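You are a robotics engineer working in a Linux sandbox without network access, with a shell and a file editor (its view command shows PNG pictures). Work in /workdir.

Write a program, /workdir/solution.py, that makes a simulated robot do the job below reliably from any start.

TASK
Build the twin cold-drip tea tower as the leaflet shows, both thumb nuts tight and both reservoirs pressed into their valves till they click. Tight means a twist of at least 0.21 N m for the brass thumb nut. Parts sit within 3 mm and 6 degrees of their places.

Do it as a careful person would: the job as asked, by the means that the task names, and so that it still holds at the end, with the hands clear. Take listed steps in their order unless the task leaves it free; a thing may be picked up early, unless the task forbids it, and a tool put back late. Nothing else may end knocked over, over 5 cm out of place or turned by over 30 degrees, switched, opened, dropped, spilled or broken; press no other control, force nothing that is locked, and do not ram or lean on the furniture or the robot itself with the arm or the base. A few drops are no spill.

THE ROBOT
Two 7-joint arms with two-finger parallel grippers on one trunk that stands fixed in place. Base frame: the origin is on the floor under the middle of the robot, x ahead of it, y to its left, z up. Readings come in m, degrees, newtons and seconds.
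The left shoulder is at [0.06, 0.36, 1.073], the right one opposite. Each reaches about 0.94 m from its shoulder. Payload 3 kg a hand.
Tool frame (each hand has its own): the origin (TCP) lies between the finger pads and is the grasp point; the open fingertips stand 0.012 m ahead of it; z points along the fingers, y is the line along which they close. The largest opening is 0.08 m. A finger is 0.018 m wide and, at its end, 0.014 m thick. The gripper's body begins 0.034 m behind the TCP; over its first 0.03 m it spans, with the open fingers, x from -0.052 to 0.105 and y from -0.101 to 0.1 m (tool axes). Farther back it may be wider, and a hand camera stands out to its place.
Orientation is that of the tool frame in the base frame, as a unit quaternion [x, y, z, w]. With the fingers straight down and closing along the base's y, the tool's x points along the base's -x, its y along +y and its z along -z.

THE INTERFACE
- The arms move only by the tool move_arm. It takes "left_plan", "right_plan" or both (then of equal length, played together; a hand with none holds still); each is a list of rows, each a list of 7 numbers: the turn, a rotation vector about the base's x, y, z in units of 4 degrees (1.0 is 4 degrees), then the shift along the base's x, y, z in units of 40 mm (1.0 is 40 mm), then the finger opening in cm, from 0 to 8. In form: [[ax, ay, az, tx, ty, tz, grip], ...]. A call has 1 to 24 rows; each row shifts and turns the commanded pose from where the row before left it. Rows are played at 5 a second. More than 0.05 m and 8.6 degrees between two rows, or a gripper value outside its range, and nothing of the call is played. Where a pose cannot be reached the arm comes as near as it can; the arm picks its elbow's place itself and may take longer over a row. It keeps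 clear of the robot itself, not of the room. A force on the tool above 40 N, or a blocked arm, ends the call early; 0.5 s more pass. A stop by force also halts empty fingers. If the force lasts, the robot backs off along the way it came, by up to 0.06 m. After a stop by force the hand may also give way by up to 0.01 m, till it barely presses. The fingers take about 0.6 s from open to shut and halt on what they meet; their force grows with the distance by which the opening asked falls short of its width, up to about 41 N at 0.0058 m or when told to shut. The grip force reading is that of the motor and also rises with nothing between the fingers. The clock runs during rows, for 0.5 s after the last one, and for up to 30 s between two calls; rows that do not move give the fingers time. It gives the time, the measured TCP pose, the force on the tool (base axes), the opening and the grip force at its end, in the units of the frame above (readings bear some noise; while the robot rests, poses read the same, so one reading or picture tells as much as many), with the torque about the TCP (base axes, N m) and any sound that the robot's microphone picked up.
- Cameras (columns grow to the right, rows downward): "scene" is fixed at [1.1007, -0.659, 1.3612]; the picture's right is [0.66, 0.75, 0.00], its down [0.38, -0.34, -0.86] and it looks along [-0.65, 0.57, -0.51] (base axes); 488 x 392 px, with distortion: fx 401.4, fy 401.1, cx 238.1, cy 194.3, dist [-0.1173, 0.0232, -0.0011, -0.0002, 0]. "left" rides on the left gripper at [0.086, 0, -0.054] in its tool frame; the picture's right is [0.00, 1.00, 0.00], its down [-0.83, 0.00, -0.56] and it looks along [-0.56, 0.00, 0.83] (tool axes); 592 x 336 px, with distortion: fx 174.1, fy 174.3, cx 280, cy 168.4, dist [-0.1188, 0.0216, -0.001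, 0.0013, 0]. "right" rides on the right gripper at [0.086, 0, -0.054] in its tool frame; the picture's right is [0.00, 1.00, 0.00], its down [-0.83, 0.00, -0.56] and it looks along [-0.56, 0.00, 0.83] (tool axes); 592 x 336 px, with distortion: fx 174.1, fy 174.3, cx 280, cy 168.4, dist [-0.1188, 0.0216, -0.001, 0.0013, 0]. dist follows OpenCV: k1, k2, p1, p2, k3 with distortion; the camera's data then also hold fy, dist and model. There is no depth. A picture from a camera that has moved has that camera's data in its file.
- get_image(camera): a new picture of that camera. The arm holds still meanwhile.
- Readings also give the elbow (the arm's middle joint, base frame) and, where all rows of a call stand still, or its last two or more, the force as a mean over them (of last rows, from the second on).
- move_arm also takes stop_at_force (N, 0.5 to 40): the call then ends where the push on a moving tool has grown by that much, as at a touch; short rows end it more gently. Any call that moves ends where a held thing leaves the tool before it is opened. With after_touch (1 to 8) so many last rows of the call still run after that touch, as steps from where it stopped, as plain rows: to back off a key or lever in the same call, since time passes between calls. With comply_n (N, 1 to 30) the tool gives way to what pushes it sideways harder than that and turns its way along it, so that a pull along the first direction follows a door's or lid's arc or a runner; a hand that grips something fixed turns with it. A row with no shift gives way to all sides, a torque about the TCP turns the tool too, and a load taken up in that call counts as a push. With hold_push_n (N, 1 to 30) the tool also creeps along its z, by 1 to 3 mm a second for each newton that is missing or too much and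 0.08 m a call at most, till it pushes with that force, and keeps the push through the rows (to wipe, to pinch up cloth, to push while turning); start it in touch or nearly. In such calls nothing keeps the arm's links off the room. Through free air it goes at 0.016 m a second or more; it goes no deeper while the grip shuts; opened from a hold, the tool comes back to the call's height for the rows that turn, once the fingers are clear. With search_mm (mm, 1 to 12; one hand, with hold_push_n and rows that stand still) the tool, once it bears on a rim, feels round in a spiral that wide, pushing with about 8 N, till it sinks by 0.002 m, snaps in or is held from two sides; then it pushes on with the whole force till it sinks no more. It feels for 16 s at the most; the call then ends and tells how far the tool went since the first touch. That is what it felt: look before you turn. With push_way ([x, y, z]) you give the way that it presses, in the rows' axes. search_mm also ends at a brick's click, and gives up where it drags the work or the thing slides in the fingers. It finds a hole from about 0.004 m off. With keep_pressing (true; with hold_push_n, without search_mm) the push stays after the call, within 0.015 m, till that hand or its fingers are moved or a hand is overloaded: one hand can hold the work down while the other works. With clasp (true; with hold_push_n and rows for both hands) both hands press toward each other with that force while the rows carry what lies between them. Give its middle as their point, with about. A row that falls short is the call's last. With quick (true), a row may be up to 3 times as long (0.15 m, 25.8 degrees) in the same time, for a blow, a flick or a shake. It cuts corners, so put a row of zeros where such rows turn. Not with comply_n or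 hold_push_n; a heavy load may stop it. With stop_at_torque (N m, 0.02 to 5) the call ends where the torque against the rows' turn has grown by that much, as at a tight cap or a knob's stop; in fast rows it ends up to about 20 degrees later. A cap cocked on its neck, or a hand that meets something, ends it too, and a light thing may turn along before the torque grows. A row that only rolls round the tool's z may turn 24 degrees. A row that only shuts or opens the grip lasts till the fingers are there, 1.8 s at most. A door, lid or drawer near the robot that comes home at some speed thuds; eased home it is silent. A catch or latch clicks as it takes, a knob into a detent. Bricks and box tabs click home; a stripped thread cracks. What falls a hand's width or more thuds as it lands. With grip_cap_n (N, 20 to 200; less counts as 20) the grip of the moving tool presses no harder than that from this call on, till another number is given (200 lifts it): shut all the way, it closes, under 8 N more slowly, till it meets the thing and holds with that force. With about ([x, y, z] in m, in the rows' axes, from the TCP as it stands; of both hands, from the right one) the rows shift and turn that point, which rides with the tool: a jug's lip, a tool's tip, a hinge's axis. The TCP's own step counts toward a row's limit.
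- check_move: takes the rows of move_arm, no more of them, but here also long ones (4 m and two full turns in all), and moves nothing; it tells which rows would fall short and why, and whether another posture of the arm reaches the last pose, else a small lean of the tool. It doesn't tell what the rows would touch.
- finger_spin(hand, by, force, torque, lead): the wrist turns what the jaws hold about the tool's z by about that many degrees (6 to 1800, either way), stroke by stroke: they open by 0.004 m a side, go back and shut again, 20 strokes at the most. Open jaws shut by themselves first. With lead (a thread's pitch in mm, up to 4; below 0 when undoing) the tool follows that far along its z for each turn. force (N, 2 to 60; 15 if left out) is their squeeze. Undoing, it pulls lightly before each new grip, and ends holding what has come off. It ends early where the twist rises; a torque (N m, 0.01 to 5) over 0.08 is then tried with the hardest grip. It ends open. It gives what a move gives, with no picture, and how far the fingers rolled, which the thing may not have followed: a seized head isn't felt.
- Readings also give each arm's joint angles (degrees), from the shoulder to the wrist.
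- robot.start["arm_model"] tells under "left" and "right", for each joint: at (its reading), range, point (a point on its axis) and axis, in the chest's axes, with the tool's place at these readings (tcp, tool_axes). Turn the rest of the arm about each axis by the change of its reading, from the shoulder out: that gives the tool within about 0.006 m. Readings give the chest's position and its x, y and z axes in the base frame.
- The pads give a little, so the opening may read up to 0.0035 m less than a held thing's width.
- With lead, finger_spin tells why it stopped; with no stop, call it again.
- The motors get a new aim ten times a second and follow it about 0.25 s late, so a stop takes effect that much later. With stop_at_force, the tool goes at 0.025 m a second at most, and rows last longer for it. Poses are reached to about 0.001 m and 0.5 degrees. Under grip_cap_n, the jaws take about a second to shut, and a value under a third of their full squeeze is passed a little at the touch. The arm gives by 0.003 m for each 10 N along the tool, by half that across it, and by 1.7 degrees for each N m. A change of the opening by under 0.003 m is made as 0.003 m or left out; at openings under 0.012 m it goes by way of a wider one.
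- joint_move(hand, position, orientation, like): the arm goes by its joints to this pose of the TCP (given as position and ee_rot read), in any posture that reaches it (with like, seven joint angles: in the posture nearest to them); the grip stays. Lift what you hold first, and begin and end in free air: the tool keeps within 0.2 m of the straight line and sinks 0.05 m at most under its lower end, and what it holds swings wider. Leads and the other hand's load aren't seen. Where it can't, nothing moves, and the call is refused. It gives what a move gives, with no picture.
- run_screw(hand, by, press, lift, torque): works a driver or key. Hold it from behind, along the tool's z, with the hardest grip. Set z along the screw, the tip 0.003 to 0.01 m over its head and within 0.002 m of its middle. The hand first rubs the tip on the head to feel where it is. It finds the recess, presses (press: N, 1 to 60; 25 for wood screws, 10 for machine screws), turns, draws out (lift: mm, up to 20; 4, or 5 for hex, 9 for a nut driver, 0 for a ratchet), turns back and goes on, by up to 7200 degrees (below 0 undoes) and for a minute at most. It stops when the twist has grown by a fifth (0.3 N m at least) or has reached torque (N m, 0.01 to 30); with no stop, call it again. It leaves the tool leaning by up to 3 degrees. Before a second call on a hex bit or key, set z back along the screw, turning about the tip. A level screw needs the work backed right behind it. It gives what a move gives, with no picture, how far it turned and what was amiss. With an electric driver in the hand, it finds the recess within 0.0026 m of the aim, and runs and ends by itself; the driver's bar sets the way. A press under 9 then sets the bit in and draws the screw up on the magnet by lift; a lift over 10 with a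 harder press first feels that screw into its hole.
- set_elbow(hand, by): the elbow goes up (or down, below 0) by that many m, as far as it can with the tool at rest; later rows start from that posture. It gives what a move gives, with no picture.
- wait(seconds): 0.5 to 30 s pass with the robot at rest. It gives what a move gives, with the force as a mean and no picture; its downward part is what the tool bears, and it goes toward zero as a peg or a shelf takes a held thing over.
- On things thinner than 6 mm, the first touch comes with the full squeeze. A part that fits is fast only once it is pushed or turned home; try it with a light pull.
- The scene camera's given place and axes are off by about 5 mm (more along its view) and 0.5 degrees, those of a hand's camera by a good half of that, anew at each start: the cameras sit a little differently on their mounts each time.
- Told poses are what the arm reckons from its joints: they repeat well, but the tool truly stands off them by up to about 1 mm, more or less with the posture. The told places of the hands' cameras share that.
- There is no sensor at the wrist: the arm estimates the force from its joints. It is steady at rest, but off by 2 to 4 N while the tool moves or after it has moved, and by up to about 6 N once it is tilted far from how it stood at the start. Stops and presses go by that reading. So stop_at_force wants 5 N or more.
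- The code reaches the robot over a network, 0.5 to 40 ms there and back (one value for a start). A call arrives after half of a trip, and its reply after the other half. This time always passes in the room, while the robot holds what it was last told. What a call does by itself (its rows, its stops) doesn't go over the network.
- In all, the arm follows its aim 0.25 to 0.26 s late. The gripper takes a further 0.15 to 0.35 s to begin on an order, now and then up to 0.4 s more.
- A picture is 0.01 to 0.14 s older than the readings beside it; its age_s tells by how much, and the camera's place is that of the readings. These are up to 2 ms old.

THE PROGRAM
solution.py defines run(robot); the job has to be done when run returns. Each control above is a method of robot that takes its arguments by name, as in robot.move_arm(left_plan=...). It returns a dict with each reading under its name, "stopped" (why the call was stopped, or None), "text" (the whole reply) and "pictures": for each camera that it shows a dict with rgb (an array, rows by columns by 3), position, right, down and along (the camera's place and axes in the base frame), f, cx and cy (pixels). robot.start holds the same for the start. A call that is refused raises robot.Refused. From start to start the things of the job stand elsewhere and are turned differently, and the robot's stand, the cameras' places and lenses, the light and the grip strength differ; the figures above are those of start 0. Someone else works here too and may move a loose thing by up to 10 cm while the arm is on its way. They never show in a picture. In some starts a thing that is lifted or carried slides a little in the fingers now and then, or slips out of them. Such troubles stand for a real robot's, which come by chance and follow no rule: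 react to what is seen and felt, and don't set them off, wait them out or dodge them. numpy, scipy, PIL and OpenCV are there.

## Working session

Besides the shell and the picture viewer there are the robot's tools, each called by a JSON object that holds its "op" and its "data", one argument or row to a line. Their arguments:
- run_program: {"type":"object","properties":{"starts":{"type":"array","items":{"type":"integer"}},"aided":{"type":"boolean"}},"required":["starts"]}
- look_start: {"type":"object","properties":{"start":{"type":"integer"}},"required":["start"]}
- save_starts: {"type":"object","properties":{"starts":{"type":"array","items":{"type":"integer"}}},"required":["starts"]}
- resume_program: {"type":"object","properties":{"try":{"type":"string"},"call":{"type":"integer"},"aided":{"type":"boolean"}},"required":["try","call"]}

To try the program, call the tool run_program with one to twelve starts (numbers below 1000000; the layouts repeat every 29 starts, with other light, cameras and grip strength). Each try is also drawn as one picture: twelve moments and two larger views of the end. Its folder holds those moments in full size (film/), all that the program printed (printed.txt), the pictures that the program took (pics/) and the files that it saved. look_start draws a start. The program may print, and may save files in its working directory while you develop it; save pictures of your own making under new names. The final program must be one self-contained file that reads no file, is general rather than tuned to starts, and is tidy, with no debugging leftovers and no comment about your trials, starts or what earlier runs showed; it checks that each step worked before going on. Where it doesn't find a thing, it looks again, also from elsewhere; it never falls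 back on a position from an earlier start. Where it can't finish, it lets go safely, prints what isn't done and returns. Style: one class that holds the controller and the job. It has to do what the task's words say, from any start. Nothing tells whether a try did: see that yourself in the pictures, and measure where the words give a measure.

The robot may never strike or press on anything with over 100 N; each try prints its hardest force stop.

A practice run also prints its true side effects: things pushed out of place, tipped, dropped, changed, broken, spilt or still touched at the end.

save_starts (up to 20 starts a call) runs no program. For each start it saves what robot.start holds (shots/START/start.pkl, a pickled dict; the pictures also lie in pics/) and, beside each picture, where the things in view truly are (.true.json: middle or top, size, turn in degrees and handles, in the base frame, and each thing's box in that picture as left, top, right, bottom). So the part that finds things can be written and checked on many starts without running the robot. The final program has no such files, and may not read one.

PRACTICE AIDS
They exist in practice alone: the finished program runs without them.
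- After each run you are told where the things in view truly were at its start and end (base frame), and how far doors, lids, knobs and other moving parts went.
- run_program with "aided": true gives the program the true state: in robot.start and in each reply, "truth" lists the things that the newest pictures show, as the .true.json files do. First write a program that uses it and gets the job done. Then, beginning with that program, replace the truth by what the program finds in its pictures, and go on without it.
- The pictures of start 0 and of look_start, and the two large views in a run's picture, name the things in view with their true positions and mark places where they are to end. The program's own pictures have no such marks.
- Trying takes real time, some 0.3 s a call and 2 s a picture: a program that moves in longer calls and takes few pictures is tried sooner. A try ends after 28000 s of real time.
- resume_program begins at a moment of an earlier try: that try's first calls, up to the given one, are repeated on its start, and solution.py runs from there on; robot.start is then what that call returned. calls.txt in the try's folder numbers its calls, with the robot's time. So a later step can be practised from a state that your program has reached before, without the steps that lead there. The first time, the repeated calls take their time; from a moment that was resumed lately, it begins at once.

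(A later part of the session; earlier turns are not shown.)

```bash
cd /workdir && ls && wc -l src/*.py && cat build.py && cat src/a_head.py
```

```text
an.py
build.py
data.py
fit0.py
lib0.py
off.py
pics
runs
shots
solution.py
src
start0
t_c2.py
t_cal.py
t_col.py
t_det.py
t_leaf.py
t_plan.py
truth.py
v
vw.py
  217 src/a_head.py
  311 src/b_move.py
  239 src/c_see.py
  283 src/d_job.py
   73 src/z_dev.py
 1123 total
import sys,glob,zlib,base64
src=open('/workdir/src/a_head.py').read()+''.join(open(f).read() for f in sorted(glob.glob('/workdir/src/[b-y]_*.py')))
if sys.argv[1:2]==['final']:
    src=src.rstrip()+'\n\n\ndef run(robot):\n    TeaTower(robot).build()\n'
else:
    st=[a for a in sys.argv[1:] if a.endswith('.pkl')];ex=[a for a in sys.argv[1:] if a.endswith('.py')]
    src+='\nSTATE=%r\n'%(base64.b64encode(zlib.compress(open(st[0],'rb').read())) if st else None)+open('/workdir/src/z_dev.py').read()+''.join(open(e).read() for e in ex)
compile(src,'s','exec');open('/workdir/solution.py','w').write(src)
"""Builds the twin cold-drip tea tower with two arms and their hand cameras.

Parts are found by colour, located by fitting their outlines to the pictures, taken with a grasp that
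keeps the arm clear of everything else, and lowered into place under a force guard.
Lengths are in metres, angles in degrees; a part's own frame has its origin in the middle of its top.
"""
from types import SimpleNamespace as Record

import cv2
import numpy as np
from scipy.spatial.transform import Rotation

TABLE = 0.74
BASE_TOP = 0.766
ROD_TOP = 0.99
ROD_X = 0.112
SEAT_X = 0.042
HANDS = ("left", "right")
PARKED = {"left": np.array([0.47, 0.37, 1.18]), "right": np.array([0.47, -0.43, 1.18])}
UP = np.array([0.0, 0.0, 1.0])
FINGERS_DOWN = np.diag([-1.0, 1.0, -1.0])
CAMERA_AXES = Rotation.from_euler("xyz", [-34.24, 0, 90], degrees=True).as_matrix()
CAMERA_PLACE = np.array([0.0859, 0.0, -0.0543])

# Mean and spread of log brightness, log red/green and log blue/green, all relative to the table.
COLOURS = {
    "table": ((-0.08, 0.01, 0.0), (0.26, 0.045, 0.055)),
    "wood": ((0.18, -0.085, 0.115), (0.15, 0.035, 0.045)),
    "amber": ((-0.36, 0.09, -0.1), (0.16, 0.06, 0.09)),
    "black": ((-1.2, -0.23, 0.42), (0.35, 0.08, 0.10)),
    "grey": ((-0.1, -0.24, 0.42), (0.22, 0.05, 0.06)),
    "white": ((0.38, -0.235, 0.39), (0.14, 0.05, 0.07)),
    "glass": ((-0.11, -0.11, 0.245), (0.13, 0.04, 0.06)),
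    "gold": ((0.1, -0.05, -0.29), (0.4, 0.09, 0.10)),
    "bronze": ((-0.6, 0.24, -0.58), (0.22, 0.09, 0.18)),
    "blue": ((-0.6, -0.4, 0.85), (0.35, 0.25, 0.22)),
}


# Outline elements. shade is +1 where the part is brighter than what lies beyond the edge, -1 where darker.
def ring(z, r, x=0.0, half="all", shade=0):
    return Record(form="ring", at=np.array([x, 0, z]), r=r, half=half, shade=shade)


def flanks(z0, z1, r, x=0.0, shade=0):
    return Record(form="flanks", at=np.array([x, 0, z0]), height=z1 - z0, r=r, shade=shade)


def frame(hx, y0, y1, z0, z1, shade=0):
    corners = np.array([[-hx, y0, z0], [hx, y0, z0], [hx, y1, z1], [-hx, y1, z1]])
    at = corners.mean(0)
    return [Record(form="line", at=at, a=corners[i - 1] - at, b=corners[i] - at, shade=shade) for i in range(4)]


def moved(outline, x, z):
    return [Record(**{**vars(element), "at": element.at + (x, 0, z)}) for element in outline]


# Colour probes: the share of these points at height z that has (or, if not wanted, lacks) the colours.
def disc(colours, z, r0, r1, wanted=True):
    points = np.mgrid[-r1:r1 + 1e-6:0.001, -r1:r1 + 1e-6:0.001].reshape(2, -1).T
    radius = np.hypot(*points.T)
    return Record(colours=colours, z=z, points=points[(radius >= r0) & (radius <= r1)], wanted=wanted)


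def strip(colours, z, x0, x1, y0, y1, wanted=True):
    points = np.mgrid[x0:x1:0.001, y0:y1:0.001].reshape(2, -1).T
    return Record(colours=colours, z=z, points=points, wanted=wanted)


def board(hx, hy):
    return [strip("wood", -0.002, -hx + 0.004, hx - 0.004, -hy + 0.003, hy - 0.003),
            strip("wood", -0.002, -hx, hx, hy + 0.004, hy + 0.012, False),
            strip("wood", -0.002, -hx, hx, -hy - 0.012, -hy - 0.004, False),
            strip("wood", -0.002, hx + 0.004, hx + 0.014, -hy, hy, False),
            strip("wood", -0.002, -hx - 0.014, -hx - 0.004, -hy, hy, False)]


SHEET = 0.307 * np.array([np.sin(np.radians(30)), np.cos(np.radians(30))])

# top: height of a part's top as it is laid out; solids: (radius, depth of top, depth of bottom).
KINDS = {
    "base": Record(
        top=BASE_TOP, yaws=range(-88, 92, 4), probes=board(0.135, 0.055),
        outline=frame(0.135, -0.055, 0.055, 0, 0, 1) + [
            element for side in (-1, 1) for element in (
                flanks(0.005, 0.08, 0.0086, side * ROD_X), flanks(0.095, 0.219, 0.004, side * ROD_X),
                ring(0, 0.0293, side * SEAT_X, "near"))]),
    "leaflet": Record(
        top=TABLE, yaws=range(-12, 13, 2),
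        probes=[strip("white grey", 0, -0.205, 0.205, 0.001, 0.007),
                strip("white grey", 0, -0.205, 0.205, -0.01, -0.002, False)] + [
                    strip("white grey", 0.05, x - 0.006, x + 0.006, 0.02, 0.036, abs(x) < 0.212)
                    for x in (-0.222, -0.204, 0.204, 0.222)],
        outline=frame(0.212, 0.0025, SHEET[0], 0.0043, SHEET[1], 1)),
    "beaker": Record(
        top=0.806, width=0.056, depth=0.01, probes=[disc("glass", -0.045, 0, 0.02), disc("glass", -0.064, 0, 0.024)],
        solids=[(0.028, 0, 0.066)],
        outline=[ring(0, 0.028), ring(0, 0.0255), flanks(-0.062, -0.004, 0.028), ring(-0.066, 0.028, half="near")]),
    "shelf": Record(
        top=0.767, width=0.052, depth=0.003, yaws=range(-88, 92, 4), probes=board(0.13, 0.026), solids=[(0.0, 0, 0.015)],
        outline=frame(0.13, -0.026, 0.026, 0, 0) + [
            ring(0, r, side * x) for side in (-1, 1) for x, r in ((SEAT_X, 0.0119), (ROD_X, 0.0046))]),
    "brew glass": Record(
        top=0.832, width=0.054, depth=0.01, probes=[disc("amber bronze", -0.012, 0, 0.02), disc("amber bronze", -0.04, 0, 0.02),
                           disc("grey", -0.055, 0.024, 0.04)],
        solids=[(0.027, 0, 0.055), (0.011, 0.055, 0.082)],
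        outline=[ring(0, 0.027), ring(0, 0.0242), flanks(-0.052, -0.004, 0.0265), ring(-0.055, 0.026, half="near")]),
    "filter": Record(
        top=0.804, width=0.012, depth=0.001, probes=[disc("white", -0.061, 0.005, 0.019), disc("white", -0.061, 0.027, 0.033, False)],
        solids=[(0.006, 0, 0.014), (0.002, 0.014, 0.061), (0.0225, 0.061, 0.064)],
        outline=[ring(-0.061, 0.0225, half="far", shade=1), ring(-0.063, 0.0225, half="near", shade=1),
                 ring(0, 0.006, half="far"), flanks(-0.013, -0.002, 0.006), ring(-0.014, 0.006, half="near")]),
    "spacer": Record(
        top=0.832, width=0.0174, depth=0.001, probes=[disc("bronze", -0.075, 0, 0.005), disc("bronze", -0.045, 0, 0.005),
                           disc("bronze gold", -0.015, 0, 0.005), disc("bronze", 0.03, 0, 0.005, False)],
        solids=[(0.0087, 0, 0.092)],
        outline=[ring(0, 0.0087), ring(0, 0.0047, shade=-1), flanks(-0.09, -0.003, 0.0087),
                 ring(-0.092, 0.0087, half="near")]),
    "nut": Record(
        top=0.757, width=0.03, depth=0.004, probes=[disc("gold", 0, 0.006, 0.013), disc("gold", 0, 0.019, 0.025, False)],
        solids=[(0.015, 0, 0.011), (0.009, 0.011, 0.017)],
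        outline=[ring(0, 0.015), ring(0, 0.004, shade=-1), ring(-0.011, 0.015, half="near")]),
    "valve": Record(
        top=0.792, width=0.034, depth=0.004, probes=[disc("black", 0, 0, 0.015), disc("black", 0, 0.022, 0.028, False)],
        solids=[(0.017, 0, 0.015), (0.011, 0.015, 0.043)],
        outline=[ring(0, 0.017, half="far"), ring(0, 0.007, shade=-1), flanks(-0.014, -0.001, 0.017),
                 ring(-0.015, 0.017, half="near")]),
    "reservoir": Record(
        top=0.824, width=0.056, depth=0.012, probes=[disc("blue", -0.012, 0, 0.022), disc("blue", -0.05, 0, 0.022)],
        solids=[(0.028, 0, 0.067), (0.0065, 0.067, 0.081)],
        outline=[ring(0, 0.028), ring(0, 0.0252), flanks(-0.063, -0.004, 0.0275), ring(-0.067, 0.027, half="near")]),
    "lid": Record(
        top=0.768, width=0.015, depth=0.003, probes=[disc("wood", -0.014, 0.012, 0.026), disc("wood", -0.014, 0.034, 0.04, False),
                           disc("gold bronze", -0.004, 0, 0.006)],
        solids=[(0.0075, 0, 0.014), (0.029, 0.014, 0.02), (0.024, 0.02, 0.028)],
        outline=[ring(-0.014, 0.029), ring(-0.02, 0.029, half="near"), ring(0, 0.0075, half="far"),
                 flanks(-0.013, -0.002, 0.0075), ring(-0.014, 0.0075, half="near")]),
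}


def turn(vector):
    """The rotation matrix of a rotation vector in radians."""
    return cv2.Rodrigues(np.asarray(vector, float))[0]


def upright(position, yaw=0.0):
    return Record(p=np.array(position, float), R=turn(UP * np.radians(yaw)))


def carried(tool, grip):
    """The pose of a part in the room, given its pose in the tool's frame."""
    return Record(p=tool.p + tool.R @ grip.p, R=tool.R @ grip.R)


def heading(pose):
    return np.degrees(np.arctan2(pose.R[1, 0], pose.R[0, 0]))


def attitude(angles):
    """The tool's axes for a yaw, a tilt about the closing line and a roll, all from fingers down."""
    return Rotation.from_euler("ZYX", angles, degrees=True).as_matrix() @ FINGERS_DOWN


def angles_of(axes, near_yaw):
    yaw, tilt, roll = Rotation.from_matrix(axes @ FINGERS_DOWN).as_euler("ZYX", degrees=True)
    return np.array([near_yaw + (yaw - near_yaw + 180) % 360 - 180, tilt, roll])


def shifts(x, y, z, step, tilt=0):
    """A grid of shifts, and of turns about y by whole degrees, that reaches this far to either side."""
    ranges = [np.arange(-round(r / step), round(r / step) + 1) * step for r in (x, y, z)]
    return np.stack(np.meshgrid(*ranges, [0], np.radians(np.arange(-tilt, tilt + 1)), [0]), -1).reshape(-1, 6)


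def column(centre, top, radius=0.0, half=(0.0, 0.0), yaw=0.0, bottom=0.0, slope=0.0):
    """An upright box with rounded corners, which also serves as a cylinder; its top may rise along its y."""
    return [centre[0], centre[1], np.cos(np.radians(yaw)), np.sin(np.radians(yaw)), *half, radius, top, bottom, slope]


def distances(points, columns, hollow_below=False):
    """Signed distance of each point from each column; unless hollow_below, they reach down to the floor."""
    cx, cy, c, s, hx, hy, radius, top, bottom, slope = np.array(columns, np.float32).T
    x, y, z = np.moveaxis(points.astype(np.float32), -1, 0)[..., None]
    across = c * (y - cy) - s * (x - cx)
    u, v = np.abs(c * (x - cx) + s * (y - cy)) - hx, np.abs(across) - hy
    side = np.hypot(np.maximum(u, 0), np.maximum(v, 0)) + np.minimum(np.maximum(u, v), 0) - radius
    high = (z - top - slope * across) / np.hypot(1, slope)
    if hollow_below:
        high = np.maximum(high, bottom - z)
    return np.hypot(np.maximum(side, 0), np.maximum(high, 0)) + np.minimum(np.maximum(side, high), 0)


def beads(xs, ys, zs, radius):
    """Spheres (x, y, z, radius) on a grid."""
    return np.stack(np.meshgrid(xs, ys, zs, [radius]), -1).reshape(-1, 4)


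# Seats on the tower in the leaflet's order: the part, its places along the tower, the height of its top
# when home, how far above that it meets its hole or rod, and what it is lined up with.
STEPS = [
    ("beaker", (-SEAT_X, SEAT_X), 0.827, 0.005, "base"),
    ("shelf", (0.0,), 0.866, 0.139, "rods"),
    ("brew glass", (-SEAT_X, SEAT_X), 0.921, 0.027, "shelf"),
    ("filter", (-SEAT_X, SEAT_X), 0.933, 0.052, "brew glass"),
    ("spacer", (-ROD_X, ROD_X), 0.958, 0.124, "rod"),
    ("shelf", (0.0,), 0.973, 0.032, "rods"),
    ("nut", (-ROD_X, ROD_X), 0.99, 0.017, "rod"),
    ("valve", (-SEAT_X, SEAT_X), 0.988, 0.028, "shelf"),
    ("reservoir", (-SEAT_X, SEAT_X), 1.055, 0.014, "valve"),
    ("lid", (-SEAT_X, SEAT_X), 1.075, 0.008, "reservoir"),
]

class Setback(Exception):
    """A step did not work; the message says what was seen or felt."""
```

```bash
cd /workdir && cat src/b_move.py
```

```text
class TeaTower:
    def __init__(self, robot):
        self.robot = robot
        self.reading = robot.start
        self.arms = {hand: self.make_arm(hand, side) for hand, side in zip(HANDS, (1, -1))}
        self.tower = None
        self.leaflet = None
        self.loose = []
        self.holders = []
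        self.work_area = None
        self.seats = [Record(kind=kind, step=step, x=x, top=top, entry=entry, guide=guide, filled=False)
                      for step, (kind, places, top, entry, guide) in enumerate(STEPS) for x in places]

    def make_arm(self, hand, side):
        arm = Record(hand=hand, side=side, held=None, parked=False, offsets=[], level=0.0,
                     shoulder=self.reading["chest position"] + np.array(self.reading["arm_model"][hand]["point"][1]),
                     p=np.array(self.reading[hand + "_position"]), opening=0.08,
                     angles=angles_of(Rotation.from_quat(self.reading[hand + "_ee_rot"]).as_matrix(), 0),
                     mount=Record(p=CAMERA_PLACE.copy(), R=CAMERA_AXES.copy()))
        along, across = np.linspace(-0.022, 0.022, 5), np.linspace(-0.093, 0.093, 18)
        levels, around = np.linspace(-0.1, -0.055, 5), np.arange(20) * np.pi / 10
        arm.body = np.vstack([
            beads(along, across, [-0.044], 0.01), beads(along[[0, -1]], across, levels, 0.01),
            beads(along, across[[0, -1]], levels, 0.01),
            beads([-0.048, -0.04], np.linspace(-0.012, 0.012, 5), np.linspace(-0.076, -0.044, 5), 0.005),
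            [[0.092, 0, -0.064, 0.021]], np.linspace([0.03, 0, -0.1, 0.008], [0.08, 0, -0.07, 0.008], 6),
            [[0.035 * np.cos(a), 0.035 * np.sin(a), z, 0.011] for a in around for z in (-0.116, -0.135, -0.155)],
            [[-(u + v) * 0.707, side * (u - v) * 0.707, -0.127, 0.021]
             for u in (0.045, 0.06, 0.076) for v in (-0.013, 0.013)]])
        return arm

    # ------------------------------------------------------------------ moving

    def rows(self, arm, position=None, angles=None, step=0.045):
        """The rows of a straight move from where the arm was last sent."""
        position = arm.p if position is None else np.array(position, float)
        angles = arm.angles if angles is None else np.array(angles, float)
        count = int(max(1, np.ceil(np.linalg.norm(position - arm.p) / step),
                        np.ceil(np.linalg.norm(angles - arm.angles) / 8)))
        axes = attitude(np.linspace(arm.angles, angles, count + 1))
        turns = Rotation.from_matrix(axes[1:] @ axes[:-1].transpose(0, 2, 1)).as_rotvec(degrees=True)
        shift = (position - arm.p) / count
        arm.p, arm.angles = position, angles
        return [[*map(float, np.r_[vector / 4, shift / 0.04]), 100 * arm.opening] for vector in turns]

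    def play(self, plans, rest=0, **options):
        """Plays each hand's rows, then rest rows that stand still. Returns why it was stopped, or None."""
        length = max(map(len, plans.values())) + rest
        for first in range(0, length, 24):
            chunk = {hand + "_plan": (rows + [[0.0] * 6 + [100 * self.arms[hand].opening]] * length)[
                first:min(first + 24, length)] for hand, rows in plans.items()}
            self.reading = self.robot.move_arm(**chunk, **options)
            if self.reading["stopped"]:
                for hand in plans:
                    self.resync(self.arms[hand])
                return self.reading["stopped"]
        return None

    def told_position(self, arm):
        return np.array(self.reading[arm.hand + "_position"]) - (np.mean(arm.offsets, 0) if arm.offsets else 0)

    def resync(self, arm):
        """Takes over the measured pose where it differs from the expected one by more than its noise."""
        position = self.told_position(arm)
        angles = angles_of(Rotation.from_quat(self.reading[arm.hand + "_ee_rot"]).as_matrix(), arm.angles[0])
        arm.p = position if np.linalg.norm((position - arm.p)[:2]) > 0.003 else np.r_[arm.p[:2], position[2]]
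        if np.abs(angles - arm.angles).max() > 2:
            arm.angles = angles

    def go(self, arm, position=None, angles=None, step=0.045, rest=0):
        """A straight move through free air."""
        stopped = self.play({arm.hand: self.rows(arm, position, angles, step)}, rest)
        if stopped:
            raise Setback(f"the {arm.hand} arm was stopped: {stopped}")

    def set_fingers(self, arm, opening):
        arm.opening = float(np.clip(opening, 0, 0.08))
        self.play({arm.hand: []}, 3)
        return self.reading[arm.hand + "_grip_width"]

    def look(self, arm):
        """A picture from the resting arm; it also tells exactly where the tool stands."""
        picture = self.robot.get_image(camera=arm.hand)["pictures"][arm.hand]
        view = self.make_view(arm.hand, picture, self.reading[arm.hand + "_grip_width"])
        arm.offsets.append(self.reading[arm.hand + "_position"] - view.p)
        arm.p, arm.angles = view.p.copy(), angles_of(view.R, arm.angles[0])
        if arm.held:
            view.load = self.solids_of(arm.held.kind, carried(view, arm.held.grip))
        return view

    def travel_height(self, arm, angles):
        """The height of the tool at which it and its load pass over everything."""
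        axes = attitude(angles)
        spheres = self.hand_spheres(arm, 0.08)
        hang = (spheres[:, 3] - spheres[:, :3] @ axes[2]).max()
        if arm.held:
            hang = max(hang, KINDS[arm.held.kind].solids[-1][2] - arm.held.grip.p @ axes[2])
        return max([ROD_TOP + 0.01] + [seat.top for seat in self.seats if seat.filled]) + 0.025 + hang

    def within_reach(self, arm, position, angles):
        """This position, drawn toward the shoulder as far as the arm needs."""
        position, axes = np.array(position, float), attitude(angles)
        while self.wrist(arm, position, axes).stretch > 0.7145:
            position[:2] += 0.005 * (arm.shoulder - position)[:2]
        return position

    def vertical_rows(self, arm, place, top, angles, step=0.045):
        """Rows up or down the vertical through place, bent inward where it leaves the arm's reach."""
        heights = np.linspace(arm.p[2], top, int(abs(top - arm.p[2]) / step) + 2)[1:]
        return [row for z in heights for row in self.rows(arm, self.within_reach(arm, [*place[:2], z], angles), angles)]

    def travel(self, arm, position, angles, rest=3):
        """Goes to a pose from above, by way of a height that clears everything."""
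        other = self.arms[HANDS[arm.hand == "left"]]
        if not other.parked:
            self.park(other)
        arm.parked = False
        height = max(self.travel_height(arm, arm.angles), self.travel_height(arm, angles))
        self.rise(arm, height)
        start, above = (arm.p, arm.angles), np.r_[position[:2], max(height, position[2])]
        count = int(max(np.linalg.norm(above - arm.p) / 0.04, np.linalg.norm(angles - arm.angles) / 7.8)) + 1
        rows = []
        for place, turned in zip(np.linspace(start[0], above, count + 1)[1:],
                                 np.linspace(start[1], angles, count + 1)[1:]):
            rows += self.rows(arm, self.within_reach(arm, place, turned), turned)
        descent = above[2] - position[2] > 0.001
        self.check(arm, self.play({arm.hand: rows}, 0 if descent else rest))
        if descent:
            self.raise_elbow(arm)
            self.check(arm, self.play({arm.hand: self.vertical_rows(arm, position, position[2], angles, 0.035)}, rest))

    @staticmethod
    def check(arm, stopped):
        if stopped:
            raise Setback(f"the {arm.hand} arm was stopped: {stopped}")

    def rise(self, arm, height):
        if arm.p[2] < height - 0.003:
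            self.check(arm, self.play({arm.hand: self.vertical_rows(arm, arm.p, height, arm.angles, 0.04)}))

    def raise_elbow(self, arm):
        """Brings an elbow that has wandered sideways back to the top, where the planner expects it."""
        expected = self.wrist(arm, arm.p, attitude(arm.angles)).elbow
        if np.linalg.norm(self.reading[arm.hand + "_elbow"] - expected) > 0.06:
            self.reading = self.robot.set_elbow(hand=arm.hand, by=0.1)

    def park(self, arm):
        self.rise(arm, self.travel_height(arm, arm.angles))
        self.go(arm, PARKED[arm.hand], (0, 0, 0))
        arm.parked = True

    # ------------------------------------------------------------------ keeping clear

    @staticmethod
    def wrist(arm, position, axes):
        """Where the wrist and the elbow stand for a tool pose, with the elbow up."""
        down = axes[:, 2]
        forearm = outward = (position - 0.207 * down - arm.shoulder) * (1, 1, 0)
        for _ in range(3):
            out = forearm + 0.8 * outward / np.linalg.norm(outward)
            out = out - down * (out @ down)
            out /= np.linalg.norm(out)
            centre = position - 0.207 * down - 0.088 * out
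            stretch = np.linalg.norm(centre - arm.shoulder)
            line = (centre - arm.shoulder) / stretch
            lift = (UP - line * line[2]) / np.hypot(*line[:2])
            bend = np.arccos(min(1.0, (stretch ** 2 + 0.3928 ** 2 - 0.3266 ** 2) / (2 * stretch * 0.3928)))
            forearm = line * np.cos(bend + 0.2116) - lift * np.sin(bend + 0.2116)
        return Record(centre=centre, out=out, left=np.cross(out, down), forearm=forearm, stretch=stretch,
                      elbow=centre - 0.3928 * (line * np.cos(bend) - lift * np.sin(bend)))

    @staticmethod
    def hand_spheres(arm, opening):
        fingers = [beads([-0.005, 0.005], side * (opening / 2 + np.array(ys)), zs, 0.005) for side in (-1, 1)
                   for ys, zs in (((0.005, 0.011), (0.007, -0.002)), ((0.016,), (-0.011,)), ((0.022,), (-0.02, -0.03)))]
        return np.vstack([arm.body] + fingers)

    def solids_of(self, kind, pose):
        half = (0.13, 0.026) if kind == "shelf" else (0.0, 0.0)
        return [column(pose.p, pose.p[2] - top, radius, half, heading(pose), pose.p[2] - bottom)
                for radius, top, bottom in KINDS[kind].solids]

    def seat_pose(self, seat):
        place = self.tower.p + self.tower.R[:, 0] * seat.x
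        return upright([*place[:2], seat.top], heading(self.tower))

    def tower_solids(self, without=()):
        """The tower as built so far, but for the parts in these seats."""
        solids = [column(self.tower.p, BASE_TOP - 0.001, 0, (0.135, 0.055), heading(self.tower))]
        for side in (-1, 1):
            rod = self.tower.p + self.tower.R[:, 0] * side * ROD_X
            solids += [column(rod, ROD_TOP, 0.004), column(rod, 0.851, 0.0086)]
        return solids + [solid for seat in self.seats if seat.filled and all(seat is not other for other in without)
                         for solid in self.solids_of(seat.kind, self.seat_pose(seat))]

    def loose_solids(self, without=None):
        return [solid for part in self.loose if part is not without for solid in self.solids_of(part.kind, part.pose)]

    def obstacles(self, without=None):
        foot, behind, yaw = self.leaflet.p, self.leaflet.R[:, 1], heading(self.leaflet)
        sheet = column(foot, TABLE, 0, (0.22, SHEET[0]), yaw, slope=SHEET[1] / SHEET[0])
        wall = column(foot + behind * 0.72, 2.0, 0, (1.0, 0.5), yaw)
        return [sheet, wall] + self.tower_solids() + self.loose_solids(without) + self.holders

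    def strain(self, arm, position, angles, opening, obstacles, own):
        """A cost for the tool standing here, and the least clearance; own is the part between the fingers."""
        axes = attitude(angles)
        wrist = self.wrist(arm, position, axes)
        bearing = np.degrees(np.arctan2(*(position - arm.shoulder)[1::-1]))
        spin = np.degrees(np.arctan2(axes[:, 1] @ wrist.out, axes[:, 1] @ wrist.left))
        spin = arm.side * (angles[0] - bearing + (bearing - spin - angles[0] + 180) % 360 - 180)
        crossing = PARKED[HANDS[arm.hand == "left"]] - position
        skew = abs(wrist.forearm @ wrist.left)
        if (wrist.stretch > 0.714 or wrist.forearm @ wrist.out < -0.3 or skew > 0.35 or not -190 <= spin <= 98
                or np.hypot(*crossing[:2]) < 0.3 or -arm.side * crossing[1] < 0.16):
            return np.inf, -np.inf
        hand = self.hand_spheres(arm, opening)
        links = np.array([(0, 0, -0.012, 0.058), (0, 0, 0.04, 0.058), (0, 0, 0.082, 0.06), (0.045, 0, 0, 0.057),
                          (0, 0.05, 0.085, 0.055), (0, 0.1, 0.075, 0.052), (0, 0.15, 0.05, 0.055)]
                         + [(0, back, 0, 0.063) for back in np.arange(0.08, 0.4, 0.04)])
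        centres = np.vstack([hand[:, :3] @ axes.T + position,
                             wrist.centre + links[:, :3] @ [wrist.out, -wrist.forearm, wrist.left]])
        radii = np.r_[hand[:, 3], links[:, 3]][:, None]
        body = len(arm.body)
        centres[body:len(hand), 2] += 0.002
        gaps = np.r_[(distances(centres, obstacles) - radii).min(0),
                     (distances(centres[:body], own + [column(position, TABLE, 1.0)]) - radii[:body]).min(0)]
        cost = (np.maximum(0.02 - gaps, 0) ** 2 / 0.02 + 8 * np.maximum(0.004 - gaps, 0)).sum()
        cost += 15 * max(0, wrist.stretch - 0.68) ** 2 + 0.02 * skew + 3e-5 * max(0, abs(spin + 46) - 100)
        return cost, gaps.min()

    @staticmethod
    def tool_pose(kind, pose, grasp, yaw, taking=False):
        """Where the tool stands to hold the part in this pose; only to take it, it may stand aside."""
        angles = np.array([yaw, grasp.tilt, grasp.roll], float)
        tilt = np.radians(abs(grasp.tilt))
        depth = KINDS[kind].depth - 0.009 * (np.cos(tilt) + np.sin(tilt) - 1)
        pad = pose.p + upright(UP, yaw).R @ [grasp.along, taking * grasp.aside, -depth]
        return pad - 0.003 * attitude(angles)[:, 2], angles

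    def best_yaw(self, arm, kind, pose, grasp, obstacles, taking):
        """The least strained way to stand at a part with this grasp, as (cost, clearance, yaw)."""
        yaws = heading(pose) + (np.arange(-360, 361, 180) if kind == "shelf" else np.arange(-270, 271, 10))
        bearing = np.degrees(np.arctan2(*(pose.p - arm.shoulder)[1::-1]))
        best, opening = (np.inf, -np.inf, 0.0), grasp.opening if taking else KINDS[kind].width + 0.01
        for yaw in yaws[np.abs(arm.side * (yaws - bearing) + 46) < 155]:
            cost, gap = self.strain(arm, *self.tool_pose(kind, pose, grasp, yaw, taking), opening, obstacles,
                                    self.solids_of(kind, pose))
            best = min(best, (cost + 1e-5 * abs(yaw - bearing), gap, yaw))
        return best

    @staticmethod
    def grasps(kind, final):
        """The ways to hold a part, the plainest first. A nut goes onto its rod only from straight above."""
        tilts = range(-30, 31, 10) if kind == "shelf" else (0,) if kind == "nut" and final else range(-40, 49, 8)
        alongs = np.arange(-0.095, 0.1, 0.01) if kind == "shelf" else (0.0,)
        dodges = [(0.0, 0)] + [(side * aside, -side * roll) for side in (-1, 1) if kind == "shelf"
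                               for aside, roll in ((0, 4), (0.005, 4), (0.005, 8), (0.011, 8), (0.011, 12))]
        found = [Record(tilt=tilt, along=along, aside=aside, roll=roll,
                        opening=min(0.08, KINDS[kind].width + (0.012 + 2 * abs(aside) if kind == "shelf" else 0.02)),
                        cost=3e-4 * abs(tilt) + 0.08 * abs(along) + 0.5 * abs(aside) + 1.5e-3 * abs(roll))
                 for tilt in tilts for along in alongs for aside, roll in dodges]
        return sorted(found, key=lambda grasp: grasp.cost)

    def plan(self, parts, goals, final=True):
        """Chooses which of the parts goes to which goal pose, with which arm and grasp."""
        kind, best = parts[0].kind, Record(cost=np.inf, gaps=(-np.inf, -np.inf))
        for part in parts:
            obstacles, puts = np.float32(self.obstacles(part)), {}
            for grasp in self.grasps(kind, final):
                for arm in self.arms.values():
                    cost, key = grasp.cost + 0.002 * arm.parked, (arm.hand, grasp.tilt, grasp.along, grasp.roll)
                    if cost < best.cost and key not in puts:
                        puts[key] = min(self.best_yaw(arm, kind, goal, grasp, obstacles, False) + (number,)
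                                        for number, goal in enumerate(goals))
                    if cost < best.cost and cost + puts[key][0] < best.cost:
                        take, put = self.best_yaw(arm, kind, part.pose, grasp, obstacles, True), puts[key]
                        if cost + take[0] + put[0] < best.cost:
                            best = Record(cost=cost + take[0] + put[0], part=part, goal=put[3], arm=arm, grasp=grasp,
                                          take_yaw=take[2], put_yaw=put[2], gaps=(take[1], put[1]))
        return best

    def free_spots(self, part):
        """Places among the laid-out parts where this one can be set down and taken again with ease."""
        grid = np.mgrid[0.3:0.8:0.02, -0.26:0.36:0.02, TABLE:TABLE + 1].T.reshape(-1, 3)
        inside = [cv2.pointPolygonTest(self.work_area, (x, y), True) >= 0 for x, y, _ in grid]
        ends = np.linspace(-0.11, 0.11, 5) if part.kind == "shelf" else [0.0]
        room = np.min([distances(grid + [x, 0, 0.001], self.obstacles(part)).min(1) for x in ends], 0)
        spots = []
        for cell in np.argsort(-room):
            if inside[cell] and room[cell] > 0.04 and all(np.hypot(*(grid[cell] - s.p)[:2]) > 0.07 for s in spots):
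                spots.append(upright([*grid[cell, :2], TABLE + KINDS[part.kind].solids[-1][2]]))
        return spots[:8]

    def plan_detour(self, parts, goals):
        """A plan that moves one of the parts to a free spot from where it can go to a goal, or None."""
        best = None
        for part in parts:
            home = part.pose
            for spot in self.free_spots(part):
                part.pose = spot
                onward = self.plan([part], goals)
                part.pose = home
                if min(onward.gaps) > 0.001 and onward.gaps[0] > 0.002:
                    first = self.plan([part], [spot], False)
                    if best is None or first.cost < best.cost:
                        best, first.spot = first, spot
                    if first.gaps[1] > 0.002:
                        break
        return best
```

```bash
cd /workdir && cat src/c_see.py
```

```text
    # ------------------------------------------------------------------ pictures

    def make_view(self, hand, picture, gap):
        """A picture with the pose that the tool had, which the camera's data give without noise."""
        u, _, vt = np.linalg.svd(np.c_[picture["right"], picture["down"], picture["along"]])
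        axes = u @ vt @ CAMERA_AXES.T
        view = Record(hand=hand, R=axes, p=np.array(picture["position"]) - axes @ CAMERA_PLACE,
                      image=np.asarray(picture["rgb"], np.float32), shares=None, load=[], dist=picture["dist"],
                      lens=(picture["f"], picture.get("fy", picture["f"]), picture["cx"], picture["cy"]))
        view.free = np.zeros(view.image.shape[:2], np.uint8)
        view.free[3:-3, 3:-3] = 1
        mount = self.arms[hand].mount
        boxes = [((-0.034, 0.034), (y, y + 0.052), (-0.05, -0.033)) for y in (-0.104, -0.052, 0, 0.052)]
        for side in (-1, 1):
            boxes.append(((-0.01, 0.01), side * (gap / 2 + np.array([0, 0.016])), (-0.008, 0.0135)))
            boxes.append(((-0.012, 0.012), side * (gap / 2 + np.array([0.004, 0.029])), (-0.036, -0.006)))
        for box in boxes:
            corners = np.array(np.meshgrid(*box)).reshape(3, -1).T
            pixels = self.pixels(view, (corners - mount.p) @ mount.R)
            hull = cv2.convexHull(np.round(pixels).astype(np.int32))
            cv2.fillConvexPoly(view.free, hull, 0)
        view.free = cv2.erode(view.free, np.ones((3, 3), np.uint8))
        return view

    def camera(self, view):
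        mount = self.arms[view.hand].mount
        return Record(p=view.p + view.R @ mount.p, R=view.R @ mount.R)

    @staticmethod
    def pixels(view, rays):
        """Where points given in the camera's axes lie in the picture."""
        depth = np.maximum(rays[..., 2], np.hypot(rays[..., 0], rays[..., 1]) / 3 + 1e-6)
        x, y = rays[..., 0] / depth, rays[..., 1] / depth
        k1, k2, p1, p2, k3 = view.dist
        r2 = x * x + y * y
        k = 1 + r2 * (k1 + r2 * (k2 + r2 * k3))
        return np.stack([view.lens[0] * (x * k + 2 * p1 * x * y + p2 * (r2 + 2 * x * x)) + view.lens[2],
                         view.lens[1] * (y * k + p1 * (r2 + 2 * y * y) + 2 * p2 * x * y) + view.lens[3]], -1)

    def project(self, view, points):
        camera = self.camera(view)
        return self.pixels(view, (points - camera.p) @ camera.R)

    @staticmethod
    def sample(image, pixels, how=cv2.INTER_LINEAR):
        return cv2.remap(image, np.atleast_3d(pixels).reshape(len(pixels), -1, 2).astype(np.float32), None, how)

    def colour_shares(self, view):
        """For each named colour, how likely each pixel is to have it."""
        if view.shares is None:
            logs = np.log(cv2.GaussianBlur(view.image, (0, 0), 0.6) + 8)
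            features = np.dstack([logs[..., 1], logs[..., 0] - logs[..., 1], logs[..., 2] - logs[..., 1]])
            on_table = self.project(view, np.mgrid[0.27:0.95:0.01, -0.26:0.3:0.01, TABLE:TABLE + 1].T.reshape(-1, 3))
            seen = self.sample(features, on_table)[self.sample(view.free, on_table, cv2.INTER_NEAREST) > 0]
            table = np.median(seen, 0)
            for _ in range(3):
                table = np.median(seen[np.argsort((np.abs(seen - table) / [5, 1, 1.5]).max(1))[:len(seen) // 2]], 0)
            likely = {name: np.exp(-0.5 * (((features - table - np.float32(mean)) / np.float32(spread)) ** 2).sum(2))
                      for name, (mean, spread) in COLOURS.items()}
            total = sum(likely.values()) + 0.02
            view.shares = {name: (value / total).astype(np.float16) for name, value in likely.items()}
        return view.shares

    # ------------------------------------------------------------------ finding parts

    def candidates(self, kind, views, count, solids=()):
        """The places on the table whose colours fit this kind best, as (score, pose)."""
        model, step = KINDS[kind], 0.002
        grid = np.moveaxis(np.mgrid[0.16:1.02:step, -0.34:0.48:step].astype(np.float32), 0, -1)
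        layers = {}
        for probe in model.probes:
            if (probe.colours, probe.z) in layers:
                continue
            points = np.dstack([grid, np.full(grid.shape[:2], model.top + probe.z, np.float32)])
            total, weights = 0.0, 1e-3
            for view in views:
                pixels, eye = self.project(view, points), self.camera(view).p
                share = sum(self.colour_shares(view)[name].astype(np.float32) for name in probe.colours.split())
                steep = (eye[2] - points[..., 2]) / np.linalg.norm(points - eye, axis=2)
                weight = self.sample(view.free, pixels, cv2.INTER_NEAREST) * steep ** 3
                total, weights = total + weight * self.sample(share, pixels), weights + weight
            layers[probe.colours, probe.z] = (total / weights).astype(np.float32)
        best, best_yaw = np.zeros(grid.shape[:2]), np.zeros(grid.shape[:2])
        for yaw in getattr(model, "yaws", [0]):
            score = 1.0
            for probe in model.probes:
                cells = np.round(probe.points @ upright(UP, yaw).R[:2, :2].T / step).astype(int)
                size = np.abs(cells).max(0)
                kernel = np.zeros(2 * size + 1, np.float32)
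                np.add.at(kernel, tuple((cells + size).T), 1 / len(cells))
                share = cv2.filter2D(layers[probe.colours, probe.z], -1, kernel, borderType=cv2.BORDER_CONSTANT)
                score = score * np.clip(share if probe.wanted else 1 - share, 0.02, 1)
            best_yaw[score > best] = yaw
            best = np.maximum(best, score)
        if solids:
            best[distances(np.dstack([grid, np.zeros(best.shape)]), solids).min(2) < 0.004] = 0
        found = []
        for _ in range(count):
            cell = np.unravel_index(best.argmax(), best.shape)
            pose = upright([*grid[cell], model.top], best_yaw[cell])
            found.append((best[cell], pose))
            along = np.abs((grid - grid[cell]) @ pose.R[:2, :2]) - (0.1 if kind == "shelf" else 0, 0)
            best[np.hypot(np.maximum(along[..., 0], 0), along[..., 1]) < (0.018 if kind == "spacer" else 0.03)] = 0
        return found

    # ------------------------------------------------------------------ fitting outlines

    @staticmethod
    def outline_points(outline, eye):
        """Points on an outline as seen from eye, with their tangents, outward normals and element numbers."""
        rows = []
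        for number, element in enumerate(outline):
            sight = eye - element.at
            if element.form == "line":
                span = element.b - element.a
                count = int(np.clip(80 * np.linalg.norm(span) / np.linalg.norm(sight - element.a - span / 2), 4, 70))
                points = element.a + np.outer((np.arange(count) + 0.5) / count, span)
                along, outward = np.tile(span, (count, 1)), np.tile(element.a + element.b, (count, 1))
            elif element.form == "ring":
                count = int(np.clip(550 * element.r / np.linalg.norm(sight), 10, 120))
                angles = np.arange(count) * 2 * np.pi / count
                outward = np.c_[np.cos(angles), np.sin(angles), 0 * angles]
                near = outward @ sight > element.r
                outward = outward[{"all": near | ~near, "near": near, "far": ~near}[element.half]]
                points, along = element.r * outward, np.cross(UP, outward)
            else:
                away = np.hypot(*sight[:2])
                if away < 1.5 * element.r:
                    continue
                count = int(np.clip(87 * (np.arctan2(away, sight[2] - element.height) - np.arctan2(away, sight[2])), 1, 50))
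                angles = np.arctan2(sight[1], sight[0]) + np.repeat([-1, 1], count) * np.arccos(element.r / away)
                outward = np.c_[np.cos(angles), np.sin(angles), 0 * angles]
                heights = (np.arange(count) + 0.5) / count * element.height
                points, along = element.r * outward + np.outer(np.tile(heights, 2), UP), np.tile(UP, (2 * count, 1))
            rows.append(np.c_[points + element.at, along, outward, np.full(len(points), number)])
        rows = np.vstack(rows)
        return rows[:, :3], rows[:, 3:6], rows[:, 6:9], rows[:, 9].astype(int)

    def visible_outline(self, view, outline, pose, solids):
        """The outline's points in the part's frame that this view shows, with their normals in the picture."""
        eye = self.camera(view).p
        local, along, outward, number = self.outline_points(outline, (eye - pose.p) @ pose.R)
        points = local @ pose.R.T + pose.p
        pixels = self.project(view, points)
        normal = (self.project(view, points + 1e-4 * along @ pose.R.T) - pixels)[:, ::-1] * (1, -1)
        normal /= np.linalg.norm(normal, axis=1)[:, None] + 1e-12
        normal *= np.sign(((self.project(view, points + 1e-4 * outward @ pose.R.T) - pixels) * normal).sum(1))[:, None]
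        seen = self.sample(view.free, pixels, cv2.INTER_NEAREST)[:, 0] > 0
        rays = points[:, None] + (eye - points)[:, None] * np.linspace(0.03, 0.9, 60)[:, None]
        for columns, margin in ((solids, -0.0015), (view.load, 0.0015)):
            if columns and seen.any():
                seen[seen] = distances(rays[seen], columns, True).min((1, 2)) > margin
        shade = np.array([element.shade for element in outline])[number]
        return Record(view=view, local=local[seen], normal=normal[seen], number=number[seen], shade=shade[seen])

    def contrast(self, track, pixels, offsets):
        """The colour step across each outline point, moved along its normal by each of the offsets."""
        along = track.normal[:, None, ::-1] * (0.8, -0.8)
        spots = pixels[:, None] + offsets[:, None] * track.normal[:, None]
        step = sum(sign * self.sample(track.view.image, spots - sign * 0.5 * track.normal[:, None] + k * along,
                                      cv2.INTER_CUBIC) for sign in (1, -1) for k in (-1, 0, 1)) / 3
        return np.linalg.norm(step, axis=2) * (track.shade[:, None] * step.sum(2) >= 0)

    def nearest_edges(self, track, pixels, reach):
        """How far along its normal each point's edge lies, in pixels, and how strong that edge is."""
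        offsets = np.arange(-reach - 0.5, reach + 0.51, 0.25)
        step = self.contrast(track, pixels, offsets)
        peaks = (step[:, 1:-1] >= step[:, :-2]) & (step[:, 1:-1] > step[:, 2:])
        worth = peaks * np.sqrt(step[:, 1:-1]) * np.exp(-0.5 * (offsets[1:-1] / reach) ** 2)
        best, rows = worth.argmax(1) + 1, np.arange(len(step))
        a, b, c = (step[rows, best + k] for k in (-1, 0, 1))
        return offsets[best] + np.clip(0.125 * (a - c) / np.minimum(a - 2 * b + c, -1e-6), -0.125, 0.125), b * peaks.any(1)

    def best_shift(self, tracks, pose, search):
        """Of these shifts of the part, the one that lays its outline on the strongest edges."""
        score = np.zeros(len(search))
        offsets = np.arange(-30, 30.1, 0.5)
        for track in tracks:
            points = track.local @ pose.R.T + pose.p
            pixels = self.project(track.view, points)
            step = self.contrast(track, pixels, offsets)
            shifted = points[:, None] + search[:, :3] + np.cross(search[:, 3:], (points - pose.p)[:, None])
            travel = self.project(track.view, shifted) - pixels[:, None]
            cells = np.clip(np.round(2 * (travel * track.normal[:, None]).sum(2) + 60), 0, 120).astype(int)
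            score += np.take_along_axis(step / (step + 12), cells, 1).sum(0)
        return search[score.argmax()]

    def fit(self, outline, views, guess, spread, solids=(), search=None, calibrate=None):
        """Fits an outline to the views. spread is how far the pose may be off the guess (3 shifts, 3 turns).

        search holds shifts to try first. With calibrate (six such spreads) the camera mounts are fitted too.
        The result's quality is the share of the visible outline that lies on an edge.
        """
        pose = Record(p=guess.p.copy(), R=guess.R.copy(), quality=0.0, support=0)
        hands = sorted({view.hand for view in views}) if calibrate else []
        spreads = np.r_[spread, np.tile(calibrate or [], len(hands))].reshape(-1, 6) * np.repeat([1, np.pi / 180], 3)
        spreads = np.r_[spreads.ravel(), np.full(len(outline), 0.4)]
        state = np.zeros(len(spreads))
        for stage, reach in enumerate((5, 4, 3, 2, 1.5, 1.5) if calibrate else (2.5, 2, 1.5, 1.25, 1.25)):
            if stage in (0, 2):
                tracks = [self.visible_outline(view, outline, pose, solids) for view in views]
                tracks = [track for track in tracks if len(track.local) > 3]
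                if not tracks:
                    return pose
            if stage == 0 and search is not None:
                state[:6] = self.best_shift(tracks, pose, search)
                pose.p, pose.R = pose.p + state[:3], turn(state[3:6]) @ pose.R
            rows, errors, strengths = [], [], []
            for track in tracks:
                view, points = track.view, track.local @ pose.R.T + pose.p
                pixels = self.project(view, points)
                growth = state[-len(outline):][track.number]
                error, strength = self.nearest_edges(track, pixels + growth[:, None] * track.normal, reach)
                slope = ((self.project(view, points[:, None] + 1e-5 * np.eye(3)) - pixels[:, None])
                         * track.normal[:, None]).sum(2) / 1e-5
                blocks = [slope, np.cross(points - pose.p, slope)]
                for hand in hands:
                    blocks += [-(hand == view.hand) * block @ view.R
                               for block in (slope, np.cross(points - self.camera(view).p, slope))]
                rows.append(np.hstack(blocks + [np.eye(len(outline))[track.number]]))
                errors.append(error)
                strengths.append(strength)
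            rows, errors, strengths = np.vstack(rows), np.concatenate(errors), np.concatenate(strengths)
            change = np.zeros(len(state))
            for _ in range(4):
                left = errors - rows @ change
                weights = strengths ** 2 / (strengths ** 2 + 80) / (1 + (left / (0.35 * reach)) ** 2) ** 2 / 0.7 ** 2
                information = rows.T @ (weights[:, None] * rows) + np.diag(spreads ** -2.0)
                change = np.linalg.solve(information, rows.T @ (weights * errors) - state / spreads ** 2)
            state += change
            pose.p, pose.R = pose.p + change[:3], turn(change[3:6]) @ pose.R
            for k, hand in enumerate(hands, 1):
                mount = self.arms[hand].mount
                mount.p, mount.R = mount.p + change[6 * k:6 * k + 3], turn(change[6 * k + 3:6 * k + 6]) @ mount.R
        on_edge = (np.abs(left) < 0.5) & (strengths > 5)
        pose.quality, pose.support = on_edge.mean(), int(on_edge.sum())
        pose.growth, pose.sigma = state[-len(outline):], np.sqrt(np.diag(np.linalg.inv(information)))
        return pose
```

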